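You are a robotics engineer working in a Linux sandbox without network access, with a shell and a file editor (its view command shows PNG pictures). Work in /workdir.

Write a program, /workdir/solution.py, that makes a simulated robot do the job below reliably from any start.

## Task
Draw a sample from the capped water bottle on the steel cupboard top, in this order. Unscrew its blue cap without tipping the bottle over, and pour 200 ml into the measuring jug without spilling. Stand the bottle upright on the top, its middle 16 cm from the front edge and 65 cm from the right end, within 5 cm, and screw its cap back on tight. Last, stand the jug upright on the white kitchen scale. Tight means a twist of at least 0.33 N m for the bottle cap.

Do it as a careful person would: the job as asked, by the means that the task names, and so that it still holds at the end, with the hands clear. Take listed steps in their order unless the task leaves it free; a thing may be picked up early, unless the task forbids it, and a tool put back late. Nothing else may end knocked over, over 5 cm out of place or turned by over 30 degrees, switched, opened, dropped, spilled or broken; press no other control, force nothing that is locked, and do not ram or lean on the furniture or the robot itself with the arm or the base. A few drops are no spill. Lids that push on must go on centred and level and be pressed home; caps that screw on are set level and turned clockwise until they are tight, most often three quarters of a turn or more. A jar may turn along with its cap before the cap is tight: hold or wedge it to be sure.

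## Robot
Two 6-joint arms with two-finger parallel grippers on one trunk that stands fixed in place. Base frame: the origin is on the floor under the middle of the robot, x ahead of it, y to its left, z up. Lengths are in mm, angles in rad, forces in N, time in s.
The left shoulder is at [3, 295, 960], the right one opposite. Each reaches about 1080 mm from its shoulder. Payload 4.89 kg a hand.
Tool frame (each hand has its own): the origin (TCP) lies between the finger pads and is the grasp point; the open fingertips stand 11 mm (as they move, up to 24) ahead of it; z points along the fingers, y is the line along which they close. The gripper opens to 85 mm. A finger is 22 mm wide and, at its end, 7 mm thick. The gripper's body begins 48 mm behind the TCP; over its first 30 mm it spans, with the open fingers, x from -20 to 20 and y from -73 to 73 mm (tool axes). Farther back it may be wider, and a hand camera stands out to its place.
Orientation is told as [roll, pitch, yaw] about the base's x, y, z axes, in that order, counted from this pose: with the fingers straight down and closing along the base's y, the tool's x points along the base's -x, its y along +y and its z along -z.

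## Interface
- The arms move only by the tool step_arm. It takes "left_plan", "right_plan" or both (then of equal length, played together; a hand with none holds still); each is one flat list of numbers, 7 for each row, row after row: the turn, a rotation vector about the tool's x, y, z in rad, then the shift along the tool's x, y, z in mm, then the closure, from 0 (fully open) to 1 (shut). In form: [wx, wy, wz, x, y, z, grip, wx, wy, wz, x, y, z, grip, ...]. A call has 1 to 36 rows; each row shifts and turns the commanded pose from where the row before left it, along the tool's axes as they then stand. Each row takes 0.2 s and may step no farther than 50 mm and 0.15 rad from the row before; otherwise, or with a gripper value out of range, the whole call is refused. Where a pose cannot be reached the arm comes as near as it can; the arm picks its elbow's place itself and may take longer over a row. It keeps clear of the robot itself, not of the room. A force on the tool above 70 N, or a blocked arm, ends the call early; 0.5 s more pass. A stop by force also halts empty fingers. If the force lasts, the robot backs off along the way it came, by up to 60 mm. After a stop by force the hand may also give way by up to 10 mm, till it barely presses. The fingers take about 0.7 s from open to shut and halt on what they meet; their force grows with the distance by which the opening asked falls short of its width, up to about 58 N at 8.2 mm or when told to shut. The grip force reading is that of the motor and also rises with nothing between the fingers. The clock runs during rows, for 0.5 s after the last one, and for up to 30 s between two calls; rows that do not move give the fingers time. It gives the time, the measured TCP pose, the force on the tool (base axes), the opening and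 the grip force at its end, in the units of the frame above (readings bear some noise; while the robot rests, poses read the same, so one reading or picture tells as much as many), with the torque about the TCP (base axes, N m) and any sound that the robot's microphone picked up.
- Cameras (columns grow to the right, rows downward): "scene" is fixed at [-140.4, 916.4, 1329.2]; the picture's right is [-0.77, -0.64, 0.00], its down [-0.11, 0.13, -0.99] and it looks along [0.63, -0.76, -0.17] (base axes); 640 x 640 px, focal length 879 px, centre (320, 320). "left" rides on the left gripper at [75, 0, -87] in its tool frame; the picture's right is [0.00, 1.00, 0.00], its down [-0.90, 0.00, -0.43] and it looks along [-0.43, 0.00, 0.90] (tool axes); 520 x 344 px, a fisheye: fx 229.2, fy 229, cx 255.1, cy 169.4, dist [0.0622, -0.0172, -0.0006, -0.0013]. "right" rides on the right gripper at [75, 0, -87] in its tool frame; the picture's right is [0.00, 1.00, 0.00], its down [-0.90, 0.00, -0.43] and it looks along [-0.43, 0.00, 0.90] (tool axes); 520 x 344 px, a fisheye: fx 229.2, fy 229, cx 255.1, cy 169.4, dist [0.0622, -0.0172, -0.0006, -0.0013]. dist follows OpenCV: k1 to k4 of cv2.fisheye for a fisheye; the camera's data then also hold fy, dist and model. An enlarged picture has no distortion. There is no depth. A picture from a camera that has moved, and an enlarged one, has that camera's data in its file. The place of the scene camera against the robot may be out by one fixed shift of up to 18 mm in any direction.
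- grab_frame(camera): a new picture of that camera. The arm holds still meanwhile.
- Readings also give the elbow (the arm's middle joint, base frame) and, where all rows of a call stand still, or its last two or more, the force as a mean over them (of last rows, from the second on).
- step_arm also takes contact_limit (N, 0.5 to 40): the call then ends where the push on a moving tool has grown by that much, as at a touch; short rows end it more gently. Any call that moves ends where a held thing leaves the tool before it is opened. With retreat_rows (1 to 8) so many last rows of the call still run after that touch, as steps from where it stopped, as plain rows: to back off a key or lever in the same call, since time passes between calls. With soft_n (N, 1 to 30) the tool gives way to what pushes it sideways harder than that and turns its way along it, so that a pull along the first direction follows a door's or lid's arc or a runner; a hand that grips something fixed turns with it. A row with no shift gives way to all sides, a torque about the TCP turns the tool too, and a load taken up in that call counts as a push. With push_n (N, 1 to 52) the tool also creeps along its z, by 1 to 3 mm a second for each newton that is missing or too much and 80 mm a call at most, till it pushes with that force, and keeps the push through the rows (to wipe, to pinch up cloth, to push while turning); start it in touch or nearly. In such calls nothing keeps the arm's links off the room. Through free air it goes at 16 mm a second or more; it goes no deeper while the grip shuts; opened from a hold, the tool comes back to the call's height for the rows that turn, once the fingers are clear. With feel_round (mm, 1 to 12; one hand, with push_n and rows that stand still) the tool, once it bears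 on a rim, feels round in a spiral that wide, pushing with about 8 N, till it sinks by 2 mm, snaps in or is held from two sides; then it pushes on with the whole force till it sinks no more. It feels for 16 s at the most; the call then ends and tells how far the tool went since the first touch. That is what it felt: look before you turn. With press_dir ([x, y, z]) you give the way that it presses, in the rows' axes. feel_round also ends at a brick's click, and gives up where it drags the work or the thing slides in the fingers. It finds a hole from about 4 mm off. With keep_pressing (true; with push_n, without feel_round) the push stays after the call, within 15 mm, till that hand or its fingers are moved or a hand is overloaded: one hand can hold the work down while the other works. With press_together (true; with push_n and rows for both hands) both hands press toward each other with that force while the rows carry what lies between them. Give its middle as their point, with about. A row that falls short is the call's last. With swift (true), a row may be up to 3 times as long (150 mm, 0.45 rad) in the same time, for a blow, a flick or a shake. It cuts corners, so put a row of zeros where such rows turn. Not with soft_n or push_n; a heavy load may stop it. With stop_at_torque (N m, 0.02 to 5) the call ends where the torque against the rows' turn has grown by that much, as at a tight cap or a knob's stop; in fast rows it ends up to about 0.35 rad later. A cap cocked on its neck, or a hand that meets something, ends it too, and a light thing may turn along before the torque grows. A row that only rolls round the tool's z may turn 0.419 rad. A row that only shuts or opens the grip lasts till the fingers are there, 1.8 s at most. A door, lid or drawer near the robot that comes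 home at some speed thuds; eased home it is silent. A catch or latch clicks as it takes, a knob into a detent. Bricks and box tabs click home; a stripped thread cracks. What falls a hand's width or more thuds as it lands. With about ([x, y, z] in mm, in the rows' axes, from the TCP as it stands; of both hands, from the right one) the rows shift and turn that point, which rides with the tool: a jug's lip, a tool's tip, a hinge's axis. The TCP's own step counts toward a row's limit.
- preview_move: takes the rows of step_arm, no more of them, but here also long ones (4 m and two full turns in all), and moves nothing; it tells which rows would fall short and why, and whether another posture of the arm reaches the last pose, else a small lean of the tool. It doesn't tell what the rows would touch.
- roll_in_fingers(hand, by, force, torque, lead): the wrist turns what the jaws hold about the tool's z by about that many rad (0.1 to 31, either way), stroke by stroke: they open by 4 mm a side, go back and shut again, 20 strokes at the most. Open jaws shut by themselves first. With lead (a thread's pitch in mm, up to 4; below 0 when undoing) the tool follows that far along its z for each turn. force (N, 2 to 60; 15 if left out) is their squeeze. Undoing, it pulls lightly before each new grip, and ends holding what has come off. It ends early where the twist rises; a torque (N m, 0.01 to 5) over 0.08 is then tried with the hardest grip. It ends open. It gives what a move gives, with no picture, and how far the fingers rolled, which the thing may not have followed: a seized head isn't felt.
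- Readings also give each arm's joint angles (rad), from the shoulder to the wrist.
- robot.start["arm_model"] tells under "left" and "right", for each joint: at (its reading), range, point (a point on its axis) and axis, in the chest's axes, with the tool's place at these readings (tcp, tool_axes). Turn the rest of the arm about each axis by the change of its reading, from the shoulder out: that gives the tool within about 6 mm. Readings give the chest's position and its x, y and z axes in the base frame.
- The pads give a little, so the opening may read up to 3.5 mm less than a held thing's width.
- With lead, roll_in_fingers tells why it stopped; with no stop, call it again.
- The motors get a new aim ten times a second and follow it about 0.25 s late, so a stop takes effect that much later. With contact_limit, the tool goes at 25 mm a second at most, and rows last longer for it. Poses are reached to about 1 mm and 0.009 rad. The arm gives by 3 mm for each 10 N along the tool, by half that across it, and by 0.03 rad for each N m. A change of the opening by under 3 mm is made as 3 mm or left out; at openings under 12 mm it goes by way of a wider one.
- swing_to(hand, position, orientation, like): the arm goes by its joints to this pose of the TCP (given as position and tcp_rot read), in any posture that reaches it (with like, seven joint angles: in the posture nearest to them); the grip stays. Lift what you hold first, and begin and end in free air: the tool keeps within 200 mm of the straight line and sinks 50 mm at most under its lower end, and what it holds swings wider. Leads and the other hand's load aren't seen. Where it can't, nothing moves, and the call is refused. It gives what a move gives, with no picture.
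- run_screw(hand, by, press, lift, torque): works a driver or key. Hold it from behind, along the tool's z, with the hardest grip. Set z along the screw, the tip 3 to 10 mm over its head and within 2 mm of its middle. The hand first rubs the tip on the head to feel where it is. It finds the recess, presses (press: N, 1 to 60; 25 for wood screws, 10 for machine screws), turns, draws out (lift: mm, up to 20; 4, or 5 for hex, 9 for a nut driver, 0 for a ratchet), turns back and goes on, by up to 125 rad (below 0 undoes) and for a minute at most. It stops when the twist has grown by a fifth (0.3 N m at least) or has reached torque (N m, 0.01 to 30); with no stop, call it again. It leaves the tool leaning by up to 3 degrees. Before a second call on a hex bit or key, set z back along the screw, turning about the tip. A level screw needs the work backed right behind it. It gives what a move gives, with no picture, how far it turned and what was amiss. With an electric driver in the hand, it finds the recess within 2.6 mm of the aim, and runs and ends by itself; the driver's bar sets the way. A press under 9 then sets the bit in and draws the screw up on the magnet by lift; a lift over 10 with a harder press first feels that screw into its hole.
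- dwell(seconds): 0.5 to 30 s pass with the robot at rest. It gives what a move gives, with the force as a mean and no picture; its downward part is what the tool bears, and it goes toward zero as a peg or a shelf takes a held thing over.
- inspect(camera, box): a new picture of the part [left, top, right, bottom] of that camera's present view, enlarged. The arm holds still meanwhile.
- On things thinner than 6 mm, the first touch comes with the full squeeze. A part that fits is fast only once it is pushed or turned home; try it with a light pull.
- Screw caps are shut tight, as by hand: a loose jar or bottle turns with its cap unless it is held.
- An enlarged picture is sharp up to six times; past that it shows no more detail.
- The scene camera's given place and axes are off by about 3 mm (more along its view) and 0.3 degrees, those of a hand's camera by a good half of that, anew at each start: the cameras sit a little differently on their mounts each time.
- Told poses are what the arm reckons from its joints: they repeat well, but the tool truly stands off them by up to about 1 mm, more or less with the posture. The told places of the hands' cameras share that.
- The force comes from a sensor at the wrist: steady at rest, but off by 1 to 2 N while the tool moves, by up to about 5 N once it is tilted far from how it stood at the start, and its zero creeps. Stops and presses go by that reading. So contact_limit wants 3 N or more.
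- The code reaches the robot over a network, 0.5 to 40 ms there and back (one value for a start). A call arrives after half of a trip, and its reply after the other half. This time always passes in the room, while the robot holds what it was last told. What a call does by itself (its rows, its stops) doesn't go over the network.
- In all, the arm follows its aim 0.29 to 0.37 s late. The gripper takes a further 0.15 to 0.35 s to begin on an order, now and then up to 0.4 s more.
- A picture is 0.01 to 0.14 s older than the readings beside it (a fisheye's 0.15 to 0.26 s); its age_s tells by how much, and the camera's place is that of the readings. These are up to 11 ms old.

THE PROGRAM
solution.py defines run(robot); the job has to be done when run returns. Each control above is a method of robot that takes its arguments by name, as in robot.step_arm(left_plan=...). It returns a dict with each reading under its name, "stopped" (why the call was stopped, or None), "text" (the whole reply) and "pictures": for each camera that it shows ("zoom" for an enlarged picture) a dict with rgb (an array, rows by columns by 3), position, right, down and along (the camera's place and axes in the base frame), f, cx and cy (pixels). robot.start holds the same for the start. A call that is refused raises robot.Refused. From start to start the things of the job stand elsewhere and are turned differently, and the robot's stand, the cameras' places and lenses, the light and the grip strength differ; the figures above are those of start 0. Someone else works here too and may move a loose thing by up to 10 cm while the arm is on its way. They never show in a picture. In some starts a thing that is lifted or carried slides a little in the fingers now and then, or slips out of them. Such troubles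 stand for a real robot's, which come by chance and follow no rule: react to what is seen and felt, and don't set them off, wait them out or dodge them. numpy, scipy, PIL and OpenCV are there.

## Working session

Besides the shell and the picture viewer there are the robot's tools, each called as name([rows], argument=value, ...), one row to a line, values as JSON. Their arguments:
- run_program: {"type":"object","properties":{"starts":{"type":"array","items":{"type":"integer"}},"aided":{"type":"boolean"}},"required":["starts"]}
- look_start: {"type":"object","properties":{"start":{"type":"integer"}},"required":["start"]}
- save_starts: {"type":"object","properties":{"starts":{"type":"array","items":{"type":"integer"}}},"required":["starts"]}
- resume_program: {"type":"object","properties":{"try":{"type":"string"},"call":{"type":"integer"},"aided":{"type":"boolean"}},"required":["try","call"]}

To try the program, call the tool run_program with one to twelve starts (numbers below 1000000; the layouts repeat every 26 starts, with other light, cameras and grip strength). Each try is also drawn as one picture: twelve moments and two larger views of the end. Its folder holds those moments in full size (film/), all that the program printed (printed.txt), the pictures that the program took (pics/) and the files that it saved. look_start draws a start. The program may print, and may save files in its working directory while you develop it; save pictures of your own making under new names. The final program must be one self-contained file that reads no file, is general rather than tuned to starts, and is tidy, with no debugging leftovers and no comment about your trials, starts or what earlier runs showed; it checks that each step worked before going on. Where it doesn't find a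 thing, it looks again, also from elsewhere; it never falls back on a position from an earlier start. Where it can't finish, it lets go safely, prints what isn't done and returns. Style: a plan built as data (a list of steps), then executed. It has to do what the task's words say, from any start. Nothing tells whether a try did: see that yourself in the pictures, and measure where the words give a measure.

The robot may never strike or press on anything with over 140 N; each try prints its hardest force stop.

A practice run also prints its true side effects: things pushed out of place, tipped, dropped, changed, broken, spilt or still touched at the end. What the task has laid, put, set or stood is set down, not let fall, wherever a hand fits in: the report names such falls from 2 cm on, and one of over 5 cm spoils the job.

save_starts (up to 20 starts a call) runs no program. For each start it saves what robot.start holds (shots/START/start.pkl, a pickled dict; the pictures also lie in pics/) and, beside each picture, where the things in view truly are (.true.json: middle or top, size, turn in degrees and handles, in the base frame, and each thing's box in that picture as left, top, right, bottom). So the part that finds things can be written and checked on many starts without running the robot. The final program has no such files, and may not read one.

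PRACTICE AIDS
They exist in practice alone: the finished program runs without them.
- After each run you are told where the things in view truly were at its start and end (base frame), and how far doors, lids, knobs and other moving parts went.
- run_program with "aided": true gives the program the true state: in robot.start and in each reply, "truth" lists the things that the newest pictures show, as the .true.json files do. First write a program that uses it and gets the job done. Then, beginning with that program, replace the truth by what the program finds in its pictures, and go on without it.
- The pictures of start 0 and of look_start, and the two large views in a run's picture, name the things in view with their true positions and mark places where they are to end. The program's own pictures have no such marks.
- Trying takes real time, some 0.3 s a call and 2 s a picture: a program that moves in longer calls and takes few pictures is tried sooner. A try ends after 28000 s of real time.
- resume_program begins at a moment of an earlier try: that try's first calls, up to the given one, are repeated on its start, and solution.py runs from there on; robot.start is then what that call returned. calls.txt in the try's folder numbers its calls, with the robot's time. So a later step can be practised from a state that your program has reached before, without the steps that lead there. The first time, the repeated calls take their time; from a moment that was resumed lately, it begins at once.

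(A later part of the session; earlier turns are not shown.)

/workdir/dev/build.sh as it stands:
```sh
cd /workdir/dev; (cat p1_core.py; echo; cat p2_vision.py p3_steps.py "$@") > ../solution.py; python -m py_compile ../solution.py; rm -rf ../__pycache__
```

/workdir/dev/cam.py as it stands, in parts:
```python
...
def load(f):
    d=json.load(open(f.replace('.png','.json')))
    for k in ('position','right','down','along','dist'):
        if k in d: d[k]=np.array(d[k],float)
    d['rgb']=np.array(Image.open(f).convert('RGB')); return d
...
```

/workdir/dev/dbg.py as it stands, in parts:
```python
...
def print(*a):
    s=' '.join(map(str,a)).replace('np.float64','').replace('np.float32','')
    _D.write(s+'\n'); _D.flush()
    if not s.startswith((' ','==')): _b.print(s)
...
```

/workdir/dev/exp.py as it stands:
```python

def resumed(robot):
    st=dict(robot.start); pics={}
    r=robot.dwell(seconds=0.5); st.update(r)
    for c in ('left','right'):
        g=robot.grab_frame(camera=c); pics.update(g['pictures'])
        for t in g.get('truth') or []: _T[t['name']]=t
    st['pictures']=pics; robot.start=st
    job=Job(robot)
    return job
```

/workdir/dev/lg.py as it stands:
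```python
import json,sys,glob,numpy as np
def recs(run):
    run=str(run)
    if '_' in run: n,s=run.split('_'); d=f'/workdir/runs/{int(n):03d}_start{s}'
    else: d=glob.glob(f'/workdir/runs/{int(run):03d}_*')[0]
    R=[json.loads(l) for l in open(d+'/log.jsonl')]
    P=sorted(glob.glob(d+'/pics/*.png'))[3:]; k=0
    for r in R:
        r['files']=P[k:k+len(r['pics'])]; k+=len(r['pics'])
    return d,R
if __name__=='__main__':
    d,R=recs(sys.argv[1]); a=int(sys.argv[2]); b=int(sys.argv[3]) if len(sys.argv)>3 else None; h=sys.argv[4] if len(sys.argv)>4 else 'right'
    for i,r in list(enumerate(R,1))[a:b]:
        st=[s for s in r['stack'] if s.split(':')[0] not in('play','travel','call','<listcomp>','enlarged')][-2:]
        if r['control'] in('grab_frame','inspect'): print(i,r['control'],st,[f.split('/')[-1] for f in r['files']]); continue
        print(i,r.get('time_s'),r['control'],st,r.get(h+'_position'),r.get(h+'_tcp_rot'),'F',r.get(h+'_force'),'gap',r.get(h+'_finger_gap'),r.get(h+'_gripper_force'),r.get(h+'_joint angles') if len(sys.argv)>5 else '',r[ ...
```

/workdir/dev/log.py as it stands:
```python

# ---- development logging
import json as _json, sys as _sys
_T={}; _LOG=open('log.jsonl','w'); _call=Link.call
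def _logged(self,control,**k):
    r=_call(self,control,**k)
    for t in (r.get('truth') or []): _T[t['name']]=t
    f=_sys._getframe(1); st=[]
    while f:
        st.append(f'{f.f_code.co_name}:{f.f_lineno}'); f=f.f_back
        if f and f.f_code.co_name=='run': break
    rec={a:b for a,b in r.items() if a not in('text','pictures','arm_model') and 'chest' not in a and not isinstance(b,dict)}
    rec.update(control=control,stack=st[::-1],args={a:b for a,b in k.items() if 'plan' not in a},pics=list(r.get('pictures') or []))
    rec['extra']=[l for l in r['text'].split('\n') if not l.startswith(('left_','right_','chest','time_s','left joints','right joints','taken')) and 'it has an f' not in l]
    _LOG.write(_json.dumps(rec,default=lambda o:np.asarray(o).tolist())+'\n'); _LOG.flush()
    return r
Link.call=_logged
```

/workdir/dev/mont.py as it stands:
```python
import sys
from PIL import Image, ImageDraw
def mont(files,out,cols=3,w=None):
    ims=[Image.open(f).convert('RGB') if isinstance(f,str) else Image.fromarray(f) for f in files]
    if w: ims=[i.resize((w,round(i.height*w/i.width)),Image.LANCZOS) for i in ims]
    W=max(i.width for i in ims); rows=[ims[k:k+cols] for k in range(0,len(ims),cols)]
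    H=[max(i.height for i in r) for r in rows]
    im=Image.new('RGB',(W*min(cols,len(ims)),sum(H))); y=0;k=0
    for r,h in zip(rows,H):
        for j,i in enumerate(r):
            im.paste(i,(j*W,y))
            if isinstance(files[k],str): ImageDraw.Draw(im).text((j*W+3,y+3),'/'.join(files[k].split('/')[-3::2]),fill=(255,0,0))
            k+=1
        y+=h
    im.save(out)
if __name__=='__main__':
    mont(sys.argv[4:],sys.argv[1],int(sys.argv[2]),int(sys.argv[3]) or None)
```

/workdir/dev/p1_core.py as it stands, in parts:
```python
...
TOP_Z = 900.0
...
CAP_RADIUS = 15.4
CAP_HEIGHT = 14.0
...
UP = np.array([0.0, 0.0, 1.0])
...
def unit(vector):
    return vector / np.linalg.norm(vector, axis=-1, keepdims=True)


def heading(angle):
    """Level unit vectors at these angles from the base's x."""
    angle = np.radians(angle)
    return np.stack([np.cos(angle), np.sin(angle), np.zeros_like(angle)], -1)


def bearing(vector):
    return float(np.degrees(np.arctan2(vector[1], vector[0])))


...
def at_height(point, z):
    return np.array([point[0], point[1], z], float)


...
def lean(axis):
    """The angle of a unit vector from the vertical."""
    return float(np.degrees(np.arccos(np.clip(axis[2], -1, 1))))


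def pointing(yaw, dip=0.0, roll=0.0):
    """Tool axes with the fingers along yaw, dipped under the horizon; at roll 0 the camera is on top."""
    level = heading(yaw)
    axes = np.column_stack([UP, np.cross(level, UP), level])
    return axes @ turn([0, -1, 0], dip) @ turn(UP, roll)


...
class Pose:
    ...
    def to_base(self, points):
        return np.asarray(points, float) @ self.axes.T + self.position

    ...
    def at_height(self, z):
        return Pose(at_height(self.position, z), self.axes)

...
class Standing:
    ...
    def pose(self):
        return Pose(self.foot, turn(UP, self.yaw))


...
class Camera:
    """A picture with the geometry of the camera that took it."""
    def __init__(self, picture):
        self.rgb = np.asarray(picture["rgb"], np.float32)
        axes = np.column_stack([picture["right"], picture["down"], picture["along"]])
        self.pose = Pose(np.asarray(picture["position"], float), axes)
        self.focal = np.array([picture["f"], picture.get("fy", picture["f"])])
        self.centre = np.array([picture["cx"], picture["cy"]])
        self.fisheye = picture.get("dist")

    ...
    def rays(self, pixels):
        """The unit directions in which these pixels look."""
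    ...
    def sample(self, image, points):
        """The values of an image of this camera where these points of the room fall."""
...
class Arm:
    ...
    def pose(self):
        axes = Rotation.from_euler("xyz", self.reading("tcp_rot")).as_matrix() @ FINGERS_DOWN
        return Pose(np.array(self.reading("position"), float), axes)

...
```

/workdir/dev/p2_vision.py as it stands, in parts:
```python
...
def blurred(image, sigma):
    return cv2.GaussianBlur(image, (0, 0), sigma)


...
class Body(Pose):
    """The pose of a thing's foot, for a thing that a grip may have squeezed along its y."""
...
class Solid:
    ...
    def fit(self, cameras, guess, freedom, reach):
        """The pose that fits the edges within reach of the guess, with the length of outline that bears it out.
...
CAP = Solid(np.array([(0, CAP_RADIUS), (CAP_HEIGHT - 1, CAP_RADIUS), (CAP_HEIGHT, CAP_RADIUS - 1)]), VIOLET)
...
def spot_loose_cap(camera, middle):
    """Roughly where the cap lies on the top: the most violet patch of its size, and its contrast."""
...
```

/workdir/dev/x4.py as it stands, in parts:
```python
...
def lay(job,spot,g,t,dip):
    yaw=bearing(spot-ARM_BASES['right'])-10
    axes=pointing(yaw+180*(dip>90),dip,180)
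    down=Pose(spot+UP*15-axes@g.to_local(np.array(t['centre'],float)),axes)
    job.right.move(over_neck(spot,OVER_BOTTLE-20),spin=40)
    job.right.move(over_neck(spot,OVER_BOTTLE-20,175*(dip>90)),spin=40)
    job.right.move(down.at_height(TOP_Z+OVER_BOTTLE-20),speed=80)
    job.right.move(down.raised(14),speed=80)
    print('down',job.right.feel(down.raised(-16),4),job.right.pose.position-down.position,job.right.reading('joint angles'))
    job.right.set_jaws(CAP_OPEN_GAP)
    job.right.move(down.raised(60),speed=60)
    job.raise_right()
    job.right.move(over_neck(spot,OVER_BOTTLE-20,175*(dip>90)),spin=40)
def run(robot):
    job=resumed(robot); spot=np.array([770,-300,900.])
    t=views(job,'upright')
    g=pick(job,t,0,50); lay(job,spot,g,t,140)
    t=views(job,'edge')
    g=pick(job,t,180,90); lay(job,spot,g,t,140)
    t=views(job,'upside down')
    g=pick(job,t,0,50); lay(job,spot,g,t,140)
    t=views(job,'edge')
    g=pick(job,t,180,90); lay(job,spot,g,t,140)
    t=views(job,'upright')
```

resume_program(try="runs/027_start15", call=50, aided=true)

```text
start 15: the program crashed; ended at 135 s after 12 calls; force stops 0; side effects: sealed is still touched; picture: runs/028_start15/film.png
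truly, at the start (base frame, mm): capped water bottle middle [741.0, -145.0, 1017.0], turned 72.0 degrees; measuring jug middle [943.0, -21.0, 972.0], turned -38.0 degrees; packing cupboard top top [842.0, -150.0, 900.0], turned -90.0 degrees; kitchen scale pan top [665.0, 144.0, 918.0], turned -180.0 degrees
truly, at the end (base frame, mm): capped water bottle middle [740.0, -146.0, 1017.0], turned 78.0 degrees; measuring jug middle [943.0, -21.0, 972.0], turned -38.0 degrees; packing cupboard top top [842.0, -150.0, 900.0], turned -90.0 degrees; kitchen scale pan top [665.0, 144.0, 918.0], turned -180.0 degrees; bottle cap middle [784.0, -309.0, 907.0], turned 56.0 degrees; funnel middle [1008.0, -250.0, 962.0], turned -180.0 degrees; kitchen scale middle [665.0, 162.0, 909.0], turned -180.0 degrees; delivery crate middle [848.0, -610.0, 990.0], turned -90.0 degrees; ink pad middle [978.0, 150.0, 908.0], turned -90.0 degrees; kitchen scale tare button middle [610.0, 248.0, 919.0], slid to -0.0 (shut 0.0, open 2.0)
truly, parts that move: kitchen scale tare button slides from 0 (shut) to 2 (open) mm: -0 at the start, -0 to -0 on the way, -0 at the end
upright {'name': 'bottle cap', 'centre': [784.0, -309.0, 907.0], 'size': [32.0, 31.0, 14.0], 'yaw': 56.0, 'tilt': 0, 'foot_top_z': [900.0, 913.0]}
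Traceback (most recent call last):
  File "solution.py", line 1633, in run
    g=pick(job,t,0,50); lay(job,spot,g,t,140)
  File "solution.py", line 1607, in pick
    job.right.move(g.backed(120).at_height(TOP_Z+OVER_BOTTLE-20),spin=40)
    ~~~~~~~~~~~~~~^^^^^^^^^^^^^^^^^^^^^^^^^^^^^^^^^^^^^^^^^^^^^^^^^^^^^^^
  File "solution.py", line 401, in move
    stopped = self.travel(*waypoints, **pace)
  File "solution.py", line 386, in travel
    stopped = self.play([np.concatenate(a.step_to(b)) for a, b in itertools.pairwise(path)], **options)
  File "solution.py", line 364, in play
    return self.link.call("step_arm", **{f"{self.name}_plan": plan}, **options)["stopped"]
           ~~~~~~~~~~~~~~^^^^^^^^^^^^^^^^^^^^^^^^^^^^^^^^^^^^^^^^^^^^^^^^^^^^^^
  File "solution.py", line 1568, in _count
    _N[0]+=1; return _c2(self,c,**k)
                     ~~~^^^^^^^^^^^^
  File "solution.py", line 1519, in _logged
    r=_call(self,control,**k)
  File "solution.py", line 326, in call
    raise Trouble(f"{control} was refused: {refusal}") from None
<run_path>.Trouble: step_arm was refused: row 3 steps farther than a row can; nothing moved
```

```bash
cd /workdir/dev; sed -i 's/,spin=40)/)/' x4.py; sh build.sh log.py dbg.py exp.py x4.py; python chk.py | tail -3
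```

```text
undefined []
unused []
long [636, 668, 1525, 1526, 1527, 1549, 1553, 1554, 1560, 1625]
```

resume_program(try="runs/027_start15", call=50, aided=true)

```text
start 15: the program crashed; ended at 165 s after 26 calls; force stops 0; side effects: sealed is still touched; sealed/cap is still touched; picture: runs/029_start15/film.png
truly, at the start (base frame, mm): capped water bottle middle [741.0, -145.0, 1017.0], turned 72.0 degrees; measuring jug middle [943.0, -21.0, 972.0], turned -38.0 degrees; packing cupboard top top [842.0, -150.0, 900.0], turned -90.0 degrees; kitchen scale pan top [665.0, 144.0, 918.0], turned -180.0 degrees
truly, at the end (base frame, mm): capped water bottle middle [740.0, -146.0, 1017.0], turned 78.0 degrees; measuring jug middle [943.0, -21.0, 972.0], turned -38.0 degrees; packing cupboard top top [842.0, -150.0, 900.0], turned -90.0 degrees; kitchen scale pan top [665.0, 144.0, 918.0], turned -180.0 degrees; bottle cap middle [772.0, -305.0, 1150.0], turned -93.0 degrees; funnel middle [1008.0, -250.0, 962.0], turned -180.0 degrees; kitchen scale middle [665.0, 162.0, 909.0], turned -180.0 degrees; delivery crate middle [848.0, -610.0, 990.0], turned -90.0 degrees; ink pad middle [978.0, 150.0, 908.0], turned -90.0 degrees; kitchen scale tare button middle [610.0, 248.0, 919.0], slid to -0.0 (shut 0.0, open 2.0)
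truly, parts that move: kitchen scale tare button slides from 0 (shut) to 2 (open) mm: -0 at the start, -0 to -0 on the way, -0 at the end
upright {'name': 'bottle cap', 'centre': [784.0, -309.0, 907.0], 'size': [32.0, 31.0, 14.0], 'yaw': 56.0, 'tilt': 0, 'foot_top_z': [900.0, 913.0]}
touch False
grip 31.3 25.3 [0.3, 1.7, 0.4]
Traceback (most recent call last):
  File "solution.py", line 1633, in run
    g=pick(job,t,0,50); lay(job,spot,g,t,140)
                        ~~~^^^^^^^^^^^^^^^^^^
  File "solution.py", line 1623, in lay
    job.right.move(down.at_height(TOP_Z+OVER_BOTTLE-20),speed=80)
    ~~~~~~~~~~~~~~^^^^^^^^^^^^^^^^^^^^^^^^^^^^^^^^^^^^^^^^^^^^^^^
  File "solution.py", line 409, in move
    raise Trouble(f"the {self.name} hand did not get to its aim: {stopped or f'{distance:.0f} mm short'}")
<run_path>.Trouble: the right hand did not get to its aim: 6 mm short
```

```bash
cd /workdir/dev; python lg.py 29_15 15 30 right 1 | cut -c1-420; python - <<'EOF'
import pickle,glob
f=sorted(glob.glob('/workdir/shots/*/start.pkl'))[0]
s=pickle.load(open(f,'rb'))
for j in s['arm_model']['right']['joints'] if 'joints' in s['arm_model']['right'] else [s['arm_model']['right']]: print(j)
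EOF
```

```text
16 147.1 step_arm ['move:401', '_count:1568'] [777.4, -308.9, 951.1] [-0.003, -0.698, 0.002] F [0.8, 1.3, -0.5] gap 31.3 25.7 [-0.04, 0.471, 0.0, 1.848, 3.016, 1.548, -0.031] []
17 150.5 step_arm ['move:401', '_count:1568'] [700.0, -309.0, 1159.5] [-0.003, -0.698, 0.002] F [1.0, 1.1, -0.4] gap 31.3 25.6 [-0.047, 0.056, 0.0, 1.782, 2.536, 1.543, -0.037] []
18 152.8 step_arm ['move:401', '_count:1568'] [770.3, -300.3, 1159.6] [0.003, 0.004, -0.003] F [0.1, 0.0, 0.6] gap 31.3 25.9 [-0.021, 0.559, 0.0, 0.805, 1.358, 1.567, -0.017] []
19 160.2 step_arm ['move:401', '_count:1568'] [770.0, -300.2, 1160.1] [-0.005, 0.003, -3.056] F [-0.3, 0.6, 0.1] gap 31.3 25.1 [-0.021, 0.553, 0.0, 0.813, 1.367, 1.566, 3.035] []
20 162.1 step_arm ['move:401', '_count:1568'] [760.6, -301.8, 1160.3] [0.01, 0.435, -3.084] F [0.9, 0.9, -0.2] gap 31.3 25.2 [-0.033, 0.271, 0.0, 1.382, 2.086, 1.543, 3.06] ['right hand out of reach, approached as far as the arm can: row 6 (row 6: joint 6 at its end (1 is at the shoulder); short by 3.0 mm and 0.14 rad)']
21 163.3 step_arm ['move:406', '_count:1568'] [757.2, -303.7, 1160.2] [0.019, 0.588, -3.079] F [0.7, 2.1, -0.1] gap 31.3 25.1 [-0.038, 0.211, 0.0, 1.538, 2.335, 1.534, 3.058] ['right hand out of reach, approached as far as the arm can: row 3 (row 3: joint 6 at its end (1 is at the shoulder); short by 4.0 mm and 0.14 rad)']
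22 164.4 step_arm ['move:406', '_count:1568'] [755.0, -305.0, 1159.5] [0.019, 0.682, -3.08] F [0.8, 1.9, -0.3] gap 31.3 25.1 [-0.044, 0.187, 0.0, 1.625, 2.492, 1.524, 3.06] ['right hand out of reach, approached as far as the arm can: row 2 (row 2: joint 6 at its end (1 is at the shoulder); short by 3.0 mm and 0.052 rad)']
23 165.5 step_arm ['move:406', '_count:1568'] [753.9, -305.1, 1159.7] [0.023, 0.728, -3.077] F [0.9, 1.1, 0.0] gap 31.3 25.2 [-0.045, 0.176, 0.0, 1.665, 2.569, 1.522, 3.06] ['right hand out of reach, approached as far as the arm can: row 2 (row 2: joint 6 at its end (1 is at the shoulder); short by 5.0 mm and 0.105 rad)']
{'at': [0.33196, -0.25883, 0.0, 1.39818, 1.13848, 1.56608, 0.33475], 'range': [[-2.96706, 2.96706], [-1.65806, 1.95477], [0.0, 0.0], [0.03491, 2.86234], [-1.15192, 4.76475], [-2.96706, 2.96706], [-3.05433, 3.05433]], 'point': [[60.0, -420.0, 0.0], [15.0, -289.5, 0.0], [15.0, -289.5, 0.0], [-45.1, -448.8, 410.8], [291.5, -332.8, 574.8], [250.1, -212.7, 574.8], [344.4, -179.7, 474.7]], 'axis': [[0.0, 0.0, 1.0], [-0.3259, 0.9454, 0.0], [0.0, 0.0, 0.0], [-0.3259, 0.9454, 0.0], [0.3259, -0.9454, 0.0], [-0.9454, -0.3259, 0.0008], [-0.0023, 0.0042, -1.0]], 'slides': [False, False, False, False, False, False, False], 'tcp': [344.1, -179.1, 332.7], 'tool_axes': [[-1.0, 0.0028, 0.0023], [0.0028, 1.0, 0.0042], [-0.0023, 0.0042, -1.0]]}
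```

```bash
cd /workdir/dev; sed -i 's/175\*(dip>90)/165*(dip>90)/; s/yaw+180\*(dip>90)/yaw-165*(dip>90)/; s/pick(job,t,180,90)/pick(job,t,-165,90)/g' x4.py; sh build.sh log.py dbg.py exp.py x4.py; python chk.py | tail -3
```

```text
undefined []
unused []
long [636, 668, 1525, 1526, 1527, 1549, 1553, 1554, 1560, 1625]
```

resume_program(try="runs/027_start15", call=50, aided=true)

```text
start 15: the program ran to its end; ended at 376 s after 123 calls; force stops 0; side effects: sealed is still touched; picture: runs/030_start15/film.png
truly, at the start (base frame, mm): capped water bottle middle [741.0, -145.0, 1017.0], turned 72.0 degrees; measuring jug middle [943.0, -21.0, 972.0], turned -38.0 degrees; packing cupboard top top [842.0, -150.0, 900.0], turned -90.0 degrees; kitchen scale pan top [665.0, 144.0, 918.0], turned -180.0 degrees
truly, at the end (base frame, mm): capped water bottle middle [740.0, -146.0, 1017.0], turned 78.0 degrees; measuring jug middle [943.0, -21.0, 972.0], turned -38.0 degrees; packing cupboard top top [842.0, -150.0, 900.0], turned -90.0 degrees; kitchen scale pan top [665.0, 144.0, 918.0], turned -180.0 degrees; bottle cap middle [768.0, -300.0, 907.0], turned 1.0 degrees; funnel middle [1008.0, -250.0, 962.0], turned -180.0 degrees; kitchen scale middle [665.0, 162.0, 909.0], turned -180.0 degrees; ink pad middle [978.0, 150.0, 908.0], turned -90.0 degrees; kitchen scale tare button middle [610.0, 248.0, 919.0], slid to -0.0 (shut 0.0, open 2.0); delivery crate middle [848.0, -610.0, 990.0], turned -90.0 degrees
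truly, parts that move: kitchen scale tare button slides from 0 (shut) to 2 (open) mm: -0 at the start, -0 to -0 on the way, -0 at the end
upright {'name': 'bottle cap', 'centre': [784.0, -309.0, 907.0], 'size': [32.0, 31.0, 14.0], 'yaw': 56.0, 'tilt': 0, 'foot_top_z': [900.0, 913.0]}
touch False
grip 31.3 26.3 [0.0, 1.0, 0.2]
down True [-0.1163915   0.1122543   1.90347806] [-0.127, 0.52, 0.0, 2.025, 3.382, 1.281, 2.889]
edge {'name': 'bottle cap', 'centre': [773.0, -311.0, 915.0], 'size': [32.0, 31.0, 14.0], 'yaw': -76.0, 'tilt': 90, 'foot_top_z': [897.0, 934.0]}
touch False
grip 31.6 25.7 [0.0, 0.6, -0.3]
down True [ 0.18529595  0.56714248 -0.21296458] [-0.124, 0.522, 0.0, 2.011, 3.375, 1.286, 2.894]
upside down {'name': 'bottle cap', 'centre': [761.0, -301.0, 907.0], 'size': [32.0, 31.0, 14.0], 'yaw': 0.0, 'tilt': 180, 'foot_top_z': [900.0, 913.0]}
touch False
grip 30.7 24.0 [0.4, 1.8, -0.3]
down True [-0.2163915  -0.7877457   2.10347806] [-0.131, 0.518, 0.0, 2.023, 3.372, 1.281, 2.887]
edge {'name': 'bottle cap', 'centre': [769.0, -298.0, 916.0], 'size': [32.0, 31.0, 14.0], 'yaw': -75.0, 'tilt': 90, 'foot_top_z': [897.0, 934.0]}
touch False
grip 31.6 26.7 [-0.3, 1.2, 0.5]
down True [ 0.28529595  0.36714248 -0.01296458] [-0.127, 0.522, 0.0, 2.009, 3.37, 1.278, 2.89]
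upright {'name': 'bottle cap', 'centre': [768.0, -300.0, 907.0], 'size': [32.0, 31.0, 14.0], 'yaw': 1.0, 'tilt': 0, 'foot_top_z': [900.0, 913.0]}
```

```bash
cd /workdir/dev; ls ../runs/030_start15/pics/*zoom.png | wc -l; python mont.py /tmp/a.png 6 230 $(ls ../runs/030_start15/pics/*zoom.png)
```

```text
14
```

View /tmp/a.png

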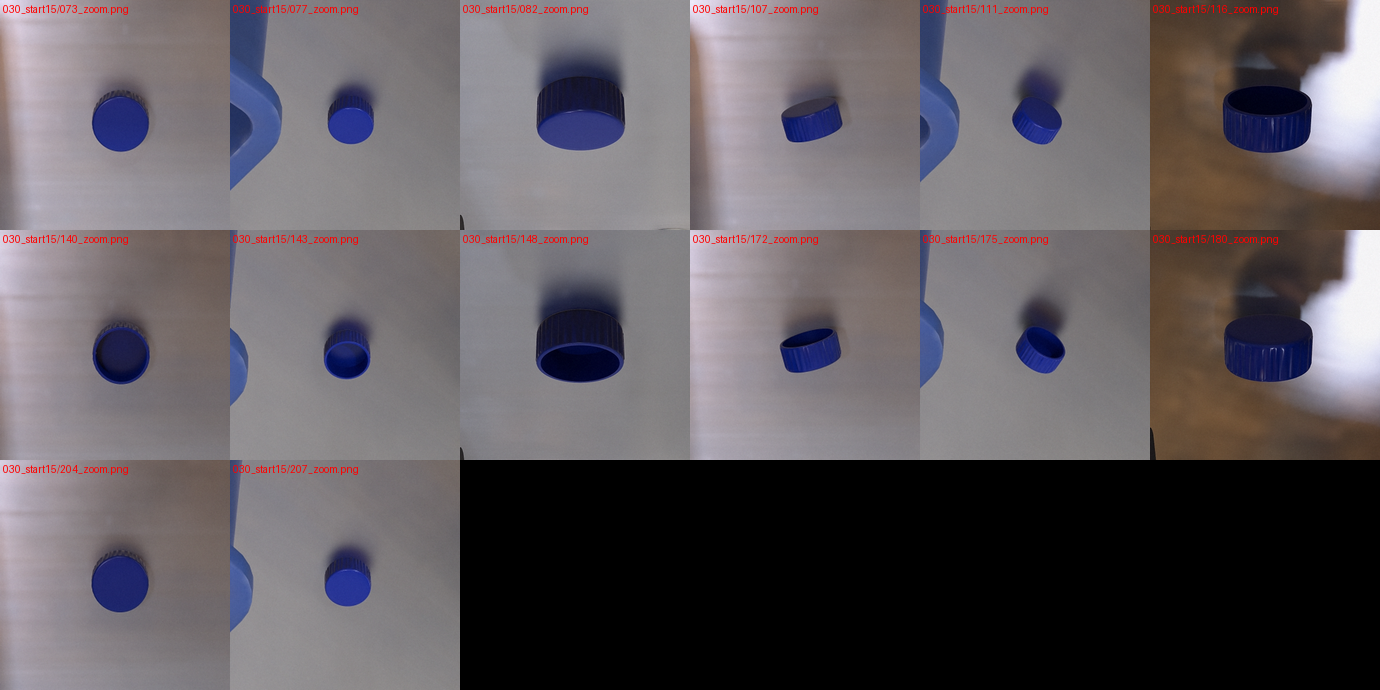

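```bash
cd /workdir/dev; cat >> p2_vision.py <<'EOF'


def resting_height(axis):
    """How high the cap's middle is when the cap touches the top with its axis so."""
    return CAP_HEIGHT / 2 * abs(axis[2]) + CAP_RADIUS * np.hypot(axis[0], axis[1])


def fit_lying_cap(camera, place, axes):
    """Fits a cap that lies about so near this place: it may slide on the top and turn about the vertical."""
    middle = at_height(place, TOP_Z + resting_height(axes[:, 2]))
    upward = np.abs(axes[2])
    freedom = (*(10.3 - 10 * upward), *(0.05 + 15 * upward[:2]), 0)
    return CAP.fit([camera], Body(middle - axes[:, 2] * CAP_HEIGHT / 2, axes), freedom, 10)


def see_lying_cap(cameras, place):
    """The axes of the loose cap, which lies flat or on its edge, either way round; or None."""
    attitudes = [np.eye(3)] + [pointing(yaw) for yaw in range(0, 180, 30)]
    caps, outlines = max((tuple(zip(*(fit_lying_cap(camera, place, axes) for camera in cameras))) for axes in attitudes),
                         key=lambda fits: sum(fits[1]))
    facings = [unit(camera.pose.position - cap.position) @ cap.axes[:, 2] for camera, cap in zip(cameras, caps)]
    facing, camera, cap = max(zip(facings, cameras, caps), key=lambda view: abs(view[0]))
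    face = np.arange(2, 14.6, 0.5)[:, None, None] * heading(np.arange(0, 360, 10.0)) + UP * CAP_HEIGHT * (facing > 0)
    shades = np.log(camera.sample(blurred(camera.rgb[..., 2], 1.5), cap.to_base(face)) + 10)
    hollow = np.median(shades[-4:].max(0) - shades[-9:-3].min(0))
    return np.round(outlines), round(facing,2), round(hollow,2), round(shades[:-3].std(),2), round(lean(cap.axes[:,2])), round(bearing(cap.axes[:,2])), cap.to_base(UP*7).round(1)
EOF
cat > t21.py <<'EOF'
import glob,json,time
from PIL import Image
exec(open('p1_core.py').read()); exec(open('p2_vision.py').read())
def cam(f):
    j=json.load(open(f[:-4]+'.json')); j['rgb']=np.array(Image.open(f).convert('RGB')); return Camera(j)
F=sorted(glob.glob('../runs/030_start15/pics/*zoom.png'))
for k,t in enumerate([(784,-309),(773,-311),(761,-301),(769,-298),(768,-300)]):
    cs=[cam(f) for f in F[3*k:3*k+2]]
    rough,c=spot_loose_cap(cs[0],np.array([*t,900.]))
    t0=time.time()
    print(t,rough.foot,round(c,2),see_lying_cap(cs,rough.foot),round(time.time()-t0,1))
    for c in cs: print('      ',see_lying_cap([c],rough.foot+[4,-4,0]))
    if 3*k+2<len(F): print('   near',see_lying_cap([cam(F[3*k+2])],rough.foot))
import lg,re
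for d in sorted(glob.glob('../runs/027_*')+glob.glob('../runs/023_*')):
    n,s=d.split('/')[-1].split('_start'); _,R=lg.recs(f'{int(n)}_{s}')
    P=[r['files'][0] for r in R if r['files'] and any(x.startswith('pick_up_cap') for x in r['stack'])]
    x,y=map(float,re.findall(r"find \('cap', \[([-\d.]+), ([-\d.]+)",open(d+'/dbg.txt').read())[0]); p=np.array([x,y,900])
    W=[cam(r['files'][0]) for r in R if r['files'] and any(x.startswith('survey') for x in r['stack']) and r['control']=='inspect']
    def centre(c): 
        ray=c.rays(np.array(c.rgb.shape[1::-1])/2); return c.pose.position+ray*(900-c.pose.position[2])/ray[2]
    print(s,round(spot_loose_cap(cam(P[0]),p)[1],2),see_lying_cap([cam(P[0])],p)[:5],see_lying_cap([cam(P[-1])],p)[:5],'false',[round(float(spot_loose_cap(c,centre(c))[1]),2) for c in W])
EOF
python t21.py | sed 's/np.float64//g; s/np.float32//g; s/array//g'
```

```text
(784, -309) [ 780. -301.  900.] 0.28 (([58., 62.]), (0.96), (0.01), (0.03), 0, -172, ([ 783.5, -307.3,  906.9])) 0.5
       (([58.]), (0.96), (0.01), (0.03), 0, -171, ([ 783.5, -307.3,  906.9]))
       (([62.]), (0.8), (0.0), (0.01), 0, 168, ([ 784.2, -308.2,  907. ]))
   near (([51.]), (0.51), (0.01), (0.01), 0, 85, ([ 784.3, -307.6,  907. ]))
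(773, -311) [ 781. -315.  900.] 0.3 (([57., 66.]), (-0.53), (0.08), (0.04), 90, 14, ([ 772.3, -310.7,  915.4])) 0.5
       (([57.]), (-0.25), (0.07), (0.04), 90, 14, ([ 773.2, -310. ,  915.4]))
       (([66.]), (-0.53), (0.08), (0.04), 90, 14, ([ 772.3, -310.7,  915.4]))
   near (([46.]), (-0.36), (0.37), (0.09), 90, -167, ([ 772.7, -311.9,  915.4]))
(761, -301) [ 769. -297.  900.] 0.28 (([57., 64.]), (0.97), (0.5), (0.18), 0, 20, ([ 764.6, -299.7,  907. ])) 0.8
       (([57.]), (0.97), (0.5), (0.18), 0, 18, ([ 764.6, -299.7,  907. ]))
       (([64.]), (0.81), (0.5), (0.15), 0, 136, ([ 762.2, -299.4,  907. ]))
   near (([49.]), (0.51), (0.96), (0.15), 0, 1, ([ 761.7, -299.6,  907. ]))
(769, -298) [ 769. -302.  900.] 0.33 (([58., 69.]), (-0.53), (0.28), (0.16), 90, 15, ([ 768.6, -296. ,  915.4])) 0.5
       (([58.]), (-0.24), (0.18), (0.15), 90, 15, ([ 768.1, -296.8,  915.4]))
       (([69.]), (-0.53), (0.28), (0.16), 90, 15, ([ 768.6, -296. ,  915.4]))
   near (([47.]), (-0.36), (0.05), (0.04), 90, -166, ([ 768.5, -298.5,  915.4]))
(768, -300) [ 764. -296.  900.] 0.29 (([57., 61.]), (0.97), (0.01), (0.01), 0, -176, ([ 768.2, -299.3,  906.9])) 0.5
       (([57.]), (0.97), (0.01), (0.01), 0, -178, ([ 768.2, -299.3,  906.9]))
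       (([61.]), (0.8), (0.0), (0.0), 0, 170, ([ 767.6, -298.4,  907. ]))
1 0.28 (([52.]), (0.96), (0.0), (0.02), 0) (([58.]), (0.92), (0.01), (0.14), 0) false [0.02, 0.04, 0.05, 0.02, 0.02, 0.01, 0.01]
11 0.29 (([52.]), (0.96), (0.0), (0.02), 0) (([61.]), (0.92), (0.01), (0.12), 0) false [0.03, 0.03, 0.03, 0.02, 0.03, 0.01, 0.01]
14 0.28 (([57.]), (0.96), (0.0), (0.02), 0) (([66.]), (0.92), (0.01), (0.11), 0) false [0.04, 0.01, 0.02, 0.02, 0.02, 0.01, 0.01]
17 0.29 (([63.]), (0.96), (0.0), (0.02), 0) (([65.]), (0.92), (0.0), (0.12), 0) false [0.03, 0.02, 0.01, 0.02, 0.01, 0.01]
18 0.27 (([56.]), (0.96), (0.0), (0.03), 0) (([52.]), (0.92), (0.0), (0.12), 0) false [0.08, 0.05, 0.02, 0.01, 0.03, 0.01, 0.01]
21 0.3 (([53.]), (0.95), (0.0), (0.02), 0) (([48.]), (0.92), (0.0), (0.06), 0) false [0.06, 0.06, 0.03, 0.02, 0.02, 0.02, 0.01]
5 0.27 (([53.]), (0.96), (0.0), (0.02), 0) (([64.]), (0.91), (0.02), (0.11), 0) false [0.03, 0.01, 0.03, 0.02, 0.02, 0.01, 0.01]
9 0.28 (([54.]), (0.96), (0.0), (0.03), 0) (([61.]), (0.93), (0.0), (0.09), 0) false [0.08, 0.05, 0.01, 0.02, 0.03, 0.01, 0.01]
15 0.28 (([54.]), (0.96), (0.0), (0.02), 0) (([53.]), (0.91), (0.02), (0.11), 0) false [0.04, 0.03, 0.03, 0.01, 0.01]
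19 0.28 (([56.]), (0.96), (0.0), (0.03), 0) (([66.]), (0.93), (0.0), (0.1), 0) false [0.01, 0.04, 0.01, 0.01, 0.02, 0.01, 0.01]
23 0.27 (([51.]), (0.96), (0.0), (0.03), 0) (([56.]), (0.92), (0.01), (0.13), 0) false [0.05, 0.01, 0.04, 0.02, 0.01, 0.01, 0.01]
24 0.28 (([60.]), (0.96), (0.0), (0.02), 0) (([66.]), (0.91), (0.02), (0.12), 0) false [0.02, 0.05, 0.02, 0.02, 0.02, 0.01, 0.01]
25 0.28 (([52.]), (0.96), (0.0), (0.02), 0) (([52.]), (0.92), (0.01), (0.14), 0) false [0.06, 0.06, 0.06, 0.01, 0.01]
28 0.28 (([60.]), (0.96), (0.0), (0.03), 0) (([63.]), (0.93), (0.0), (0.11), 0) false [0.01, 0.02, 0.01, 0.01, 0.01, 0.01, 0.01]
29 0.28 (([52.]), (0.96), (0.0), (0.02), 0) (([56.]), (0.92), (0.01), (0.1), 0) false [0.02, 0.05, 0.03, 0.02, 0.02, 0.01, 0.01]
30 0.28 (([49.]), (0.96), (0.0), (0.03), 0) (([50.]), (0.93), (0.0), (0.1), 0) false [0.01, 0.03, 0.05, 0.01, 0.01, 0.01, 0.01]
32 0.28 (([59.]), (0.96), (0.0), (0.02), 0) (([64.]), (0.92), (0.01), (0.13), 0) false [0.07, 0.01, 0.02, 0.02, 0.02, 0.01, 0.01]
33 0.28 (([54.]), (0.96), (0.0), (0.02), 0) (([57.]), (0.92), (0.02), (0.13), 0) false [0.03, 0.05, 0.03, 0.01, 0.01]
34 0.27 (([55.]), (0.96), (0.0), (0.02), 0) (([57.]), (0.93), (0.0), (0.1), 0) false [0.03, 0.04, 0.02, 0.02, 0.01, 0.01]
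36 0.29 (([57.]), (0.96), (0.0), (0.03), 0) (([60.]), (0.93), (0.0), (0.1), 0) false [0.01, 0.03, 0.02, 0.02, 0.01, 0.01, 0.01]
```

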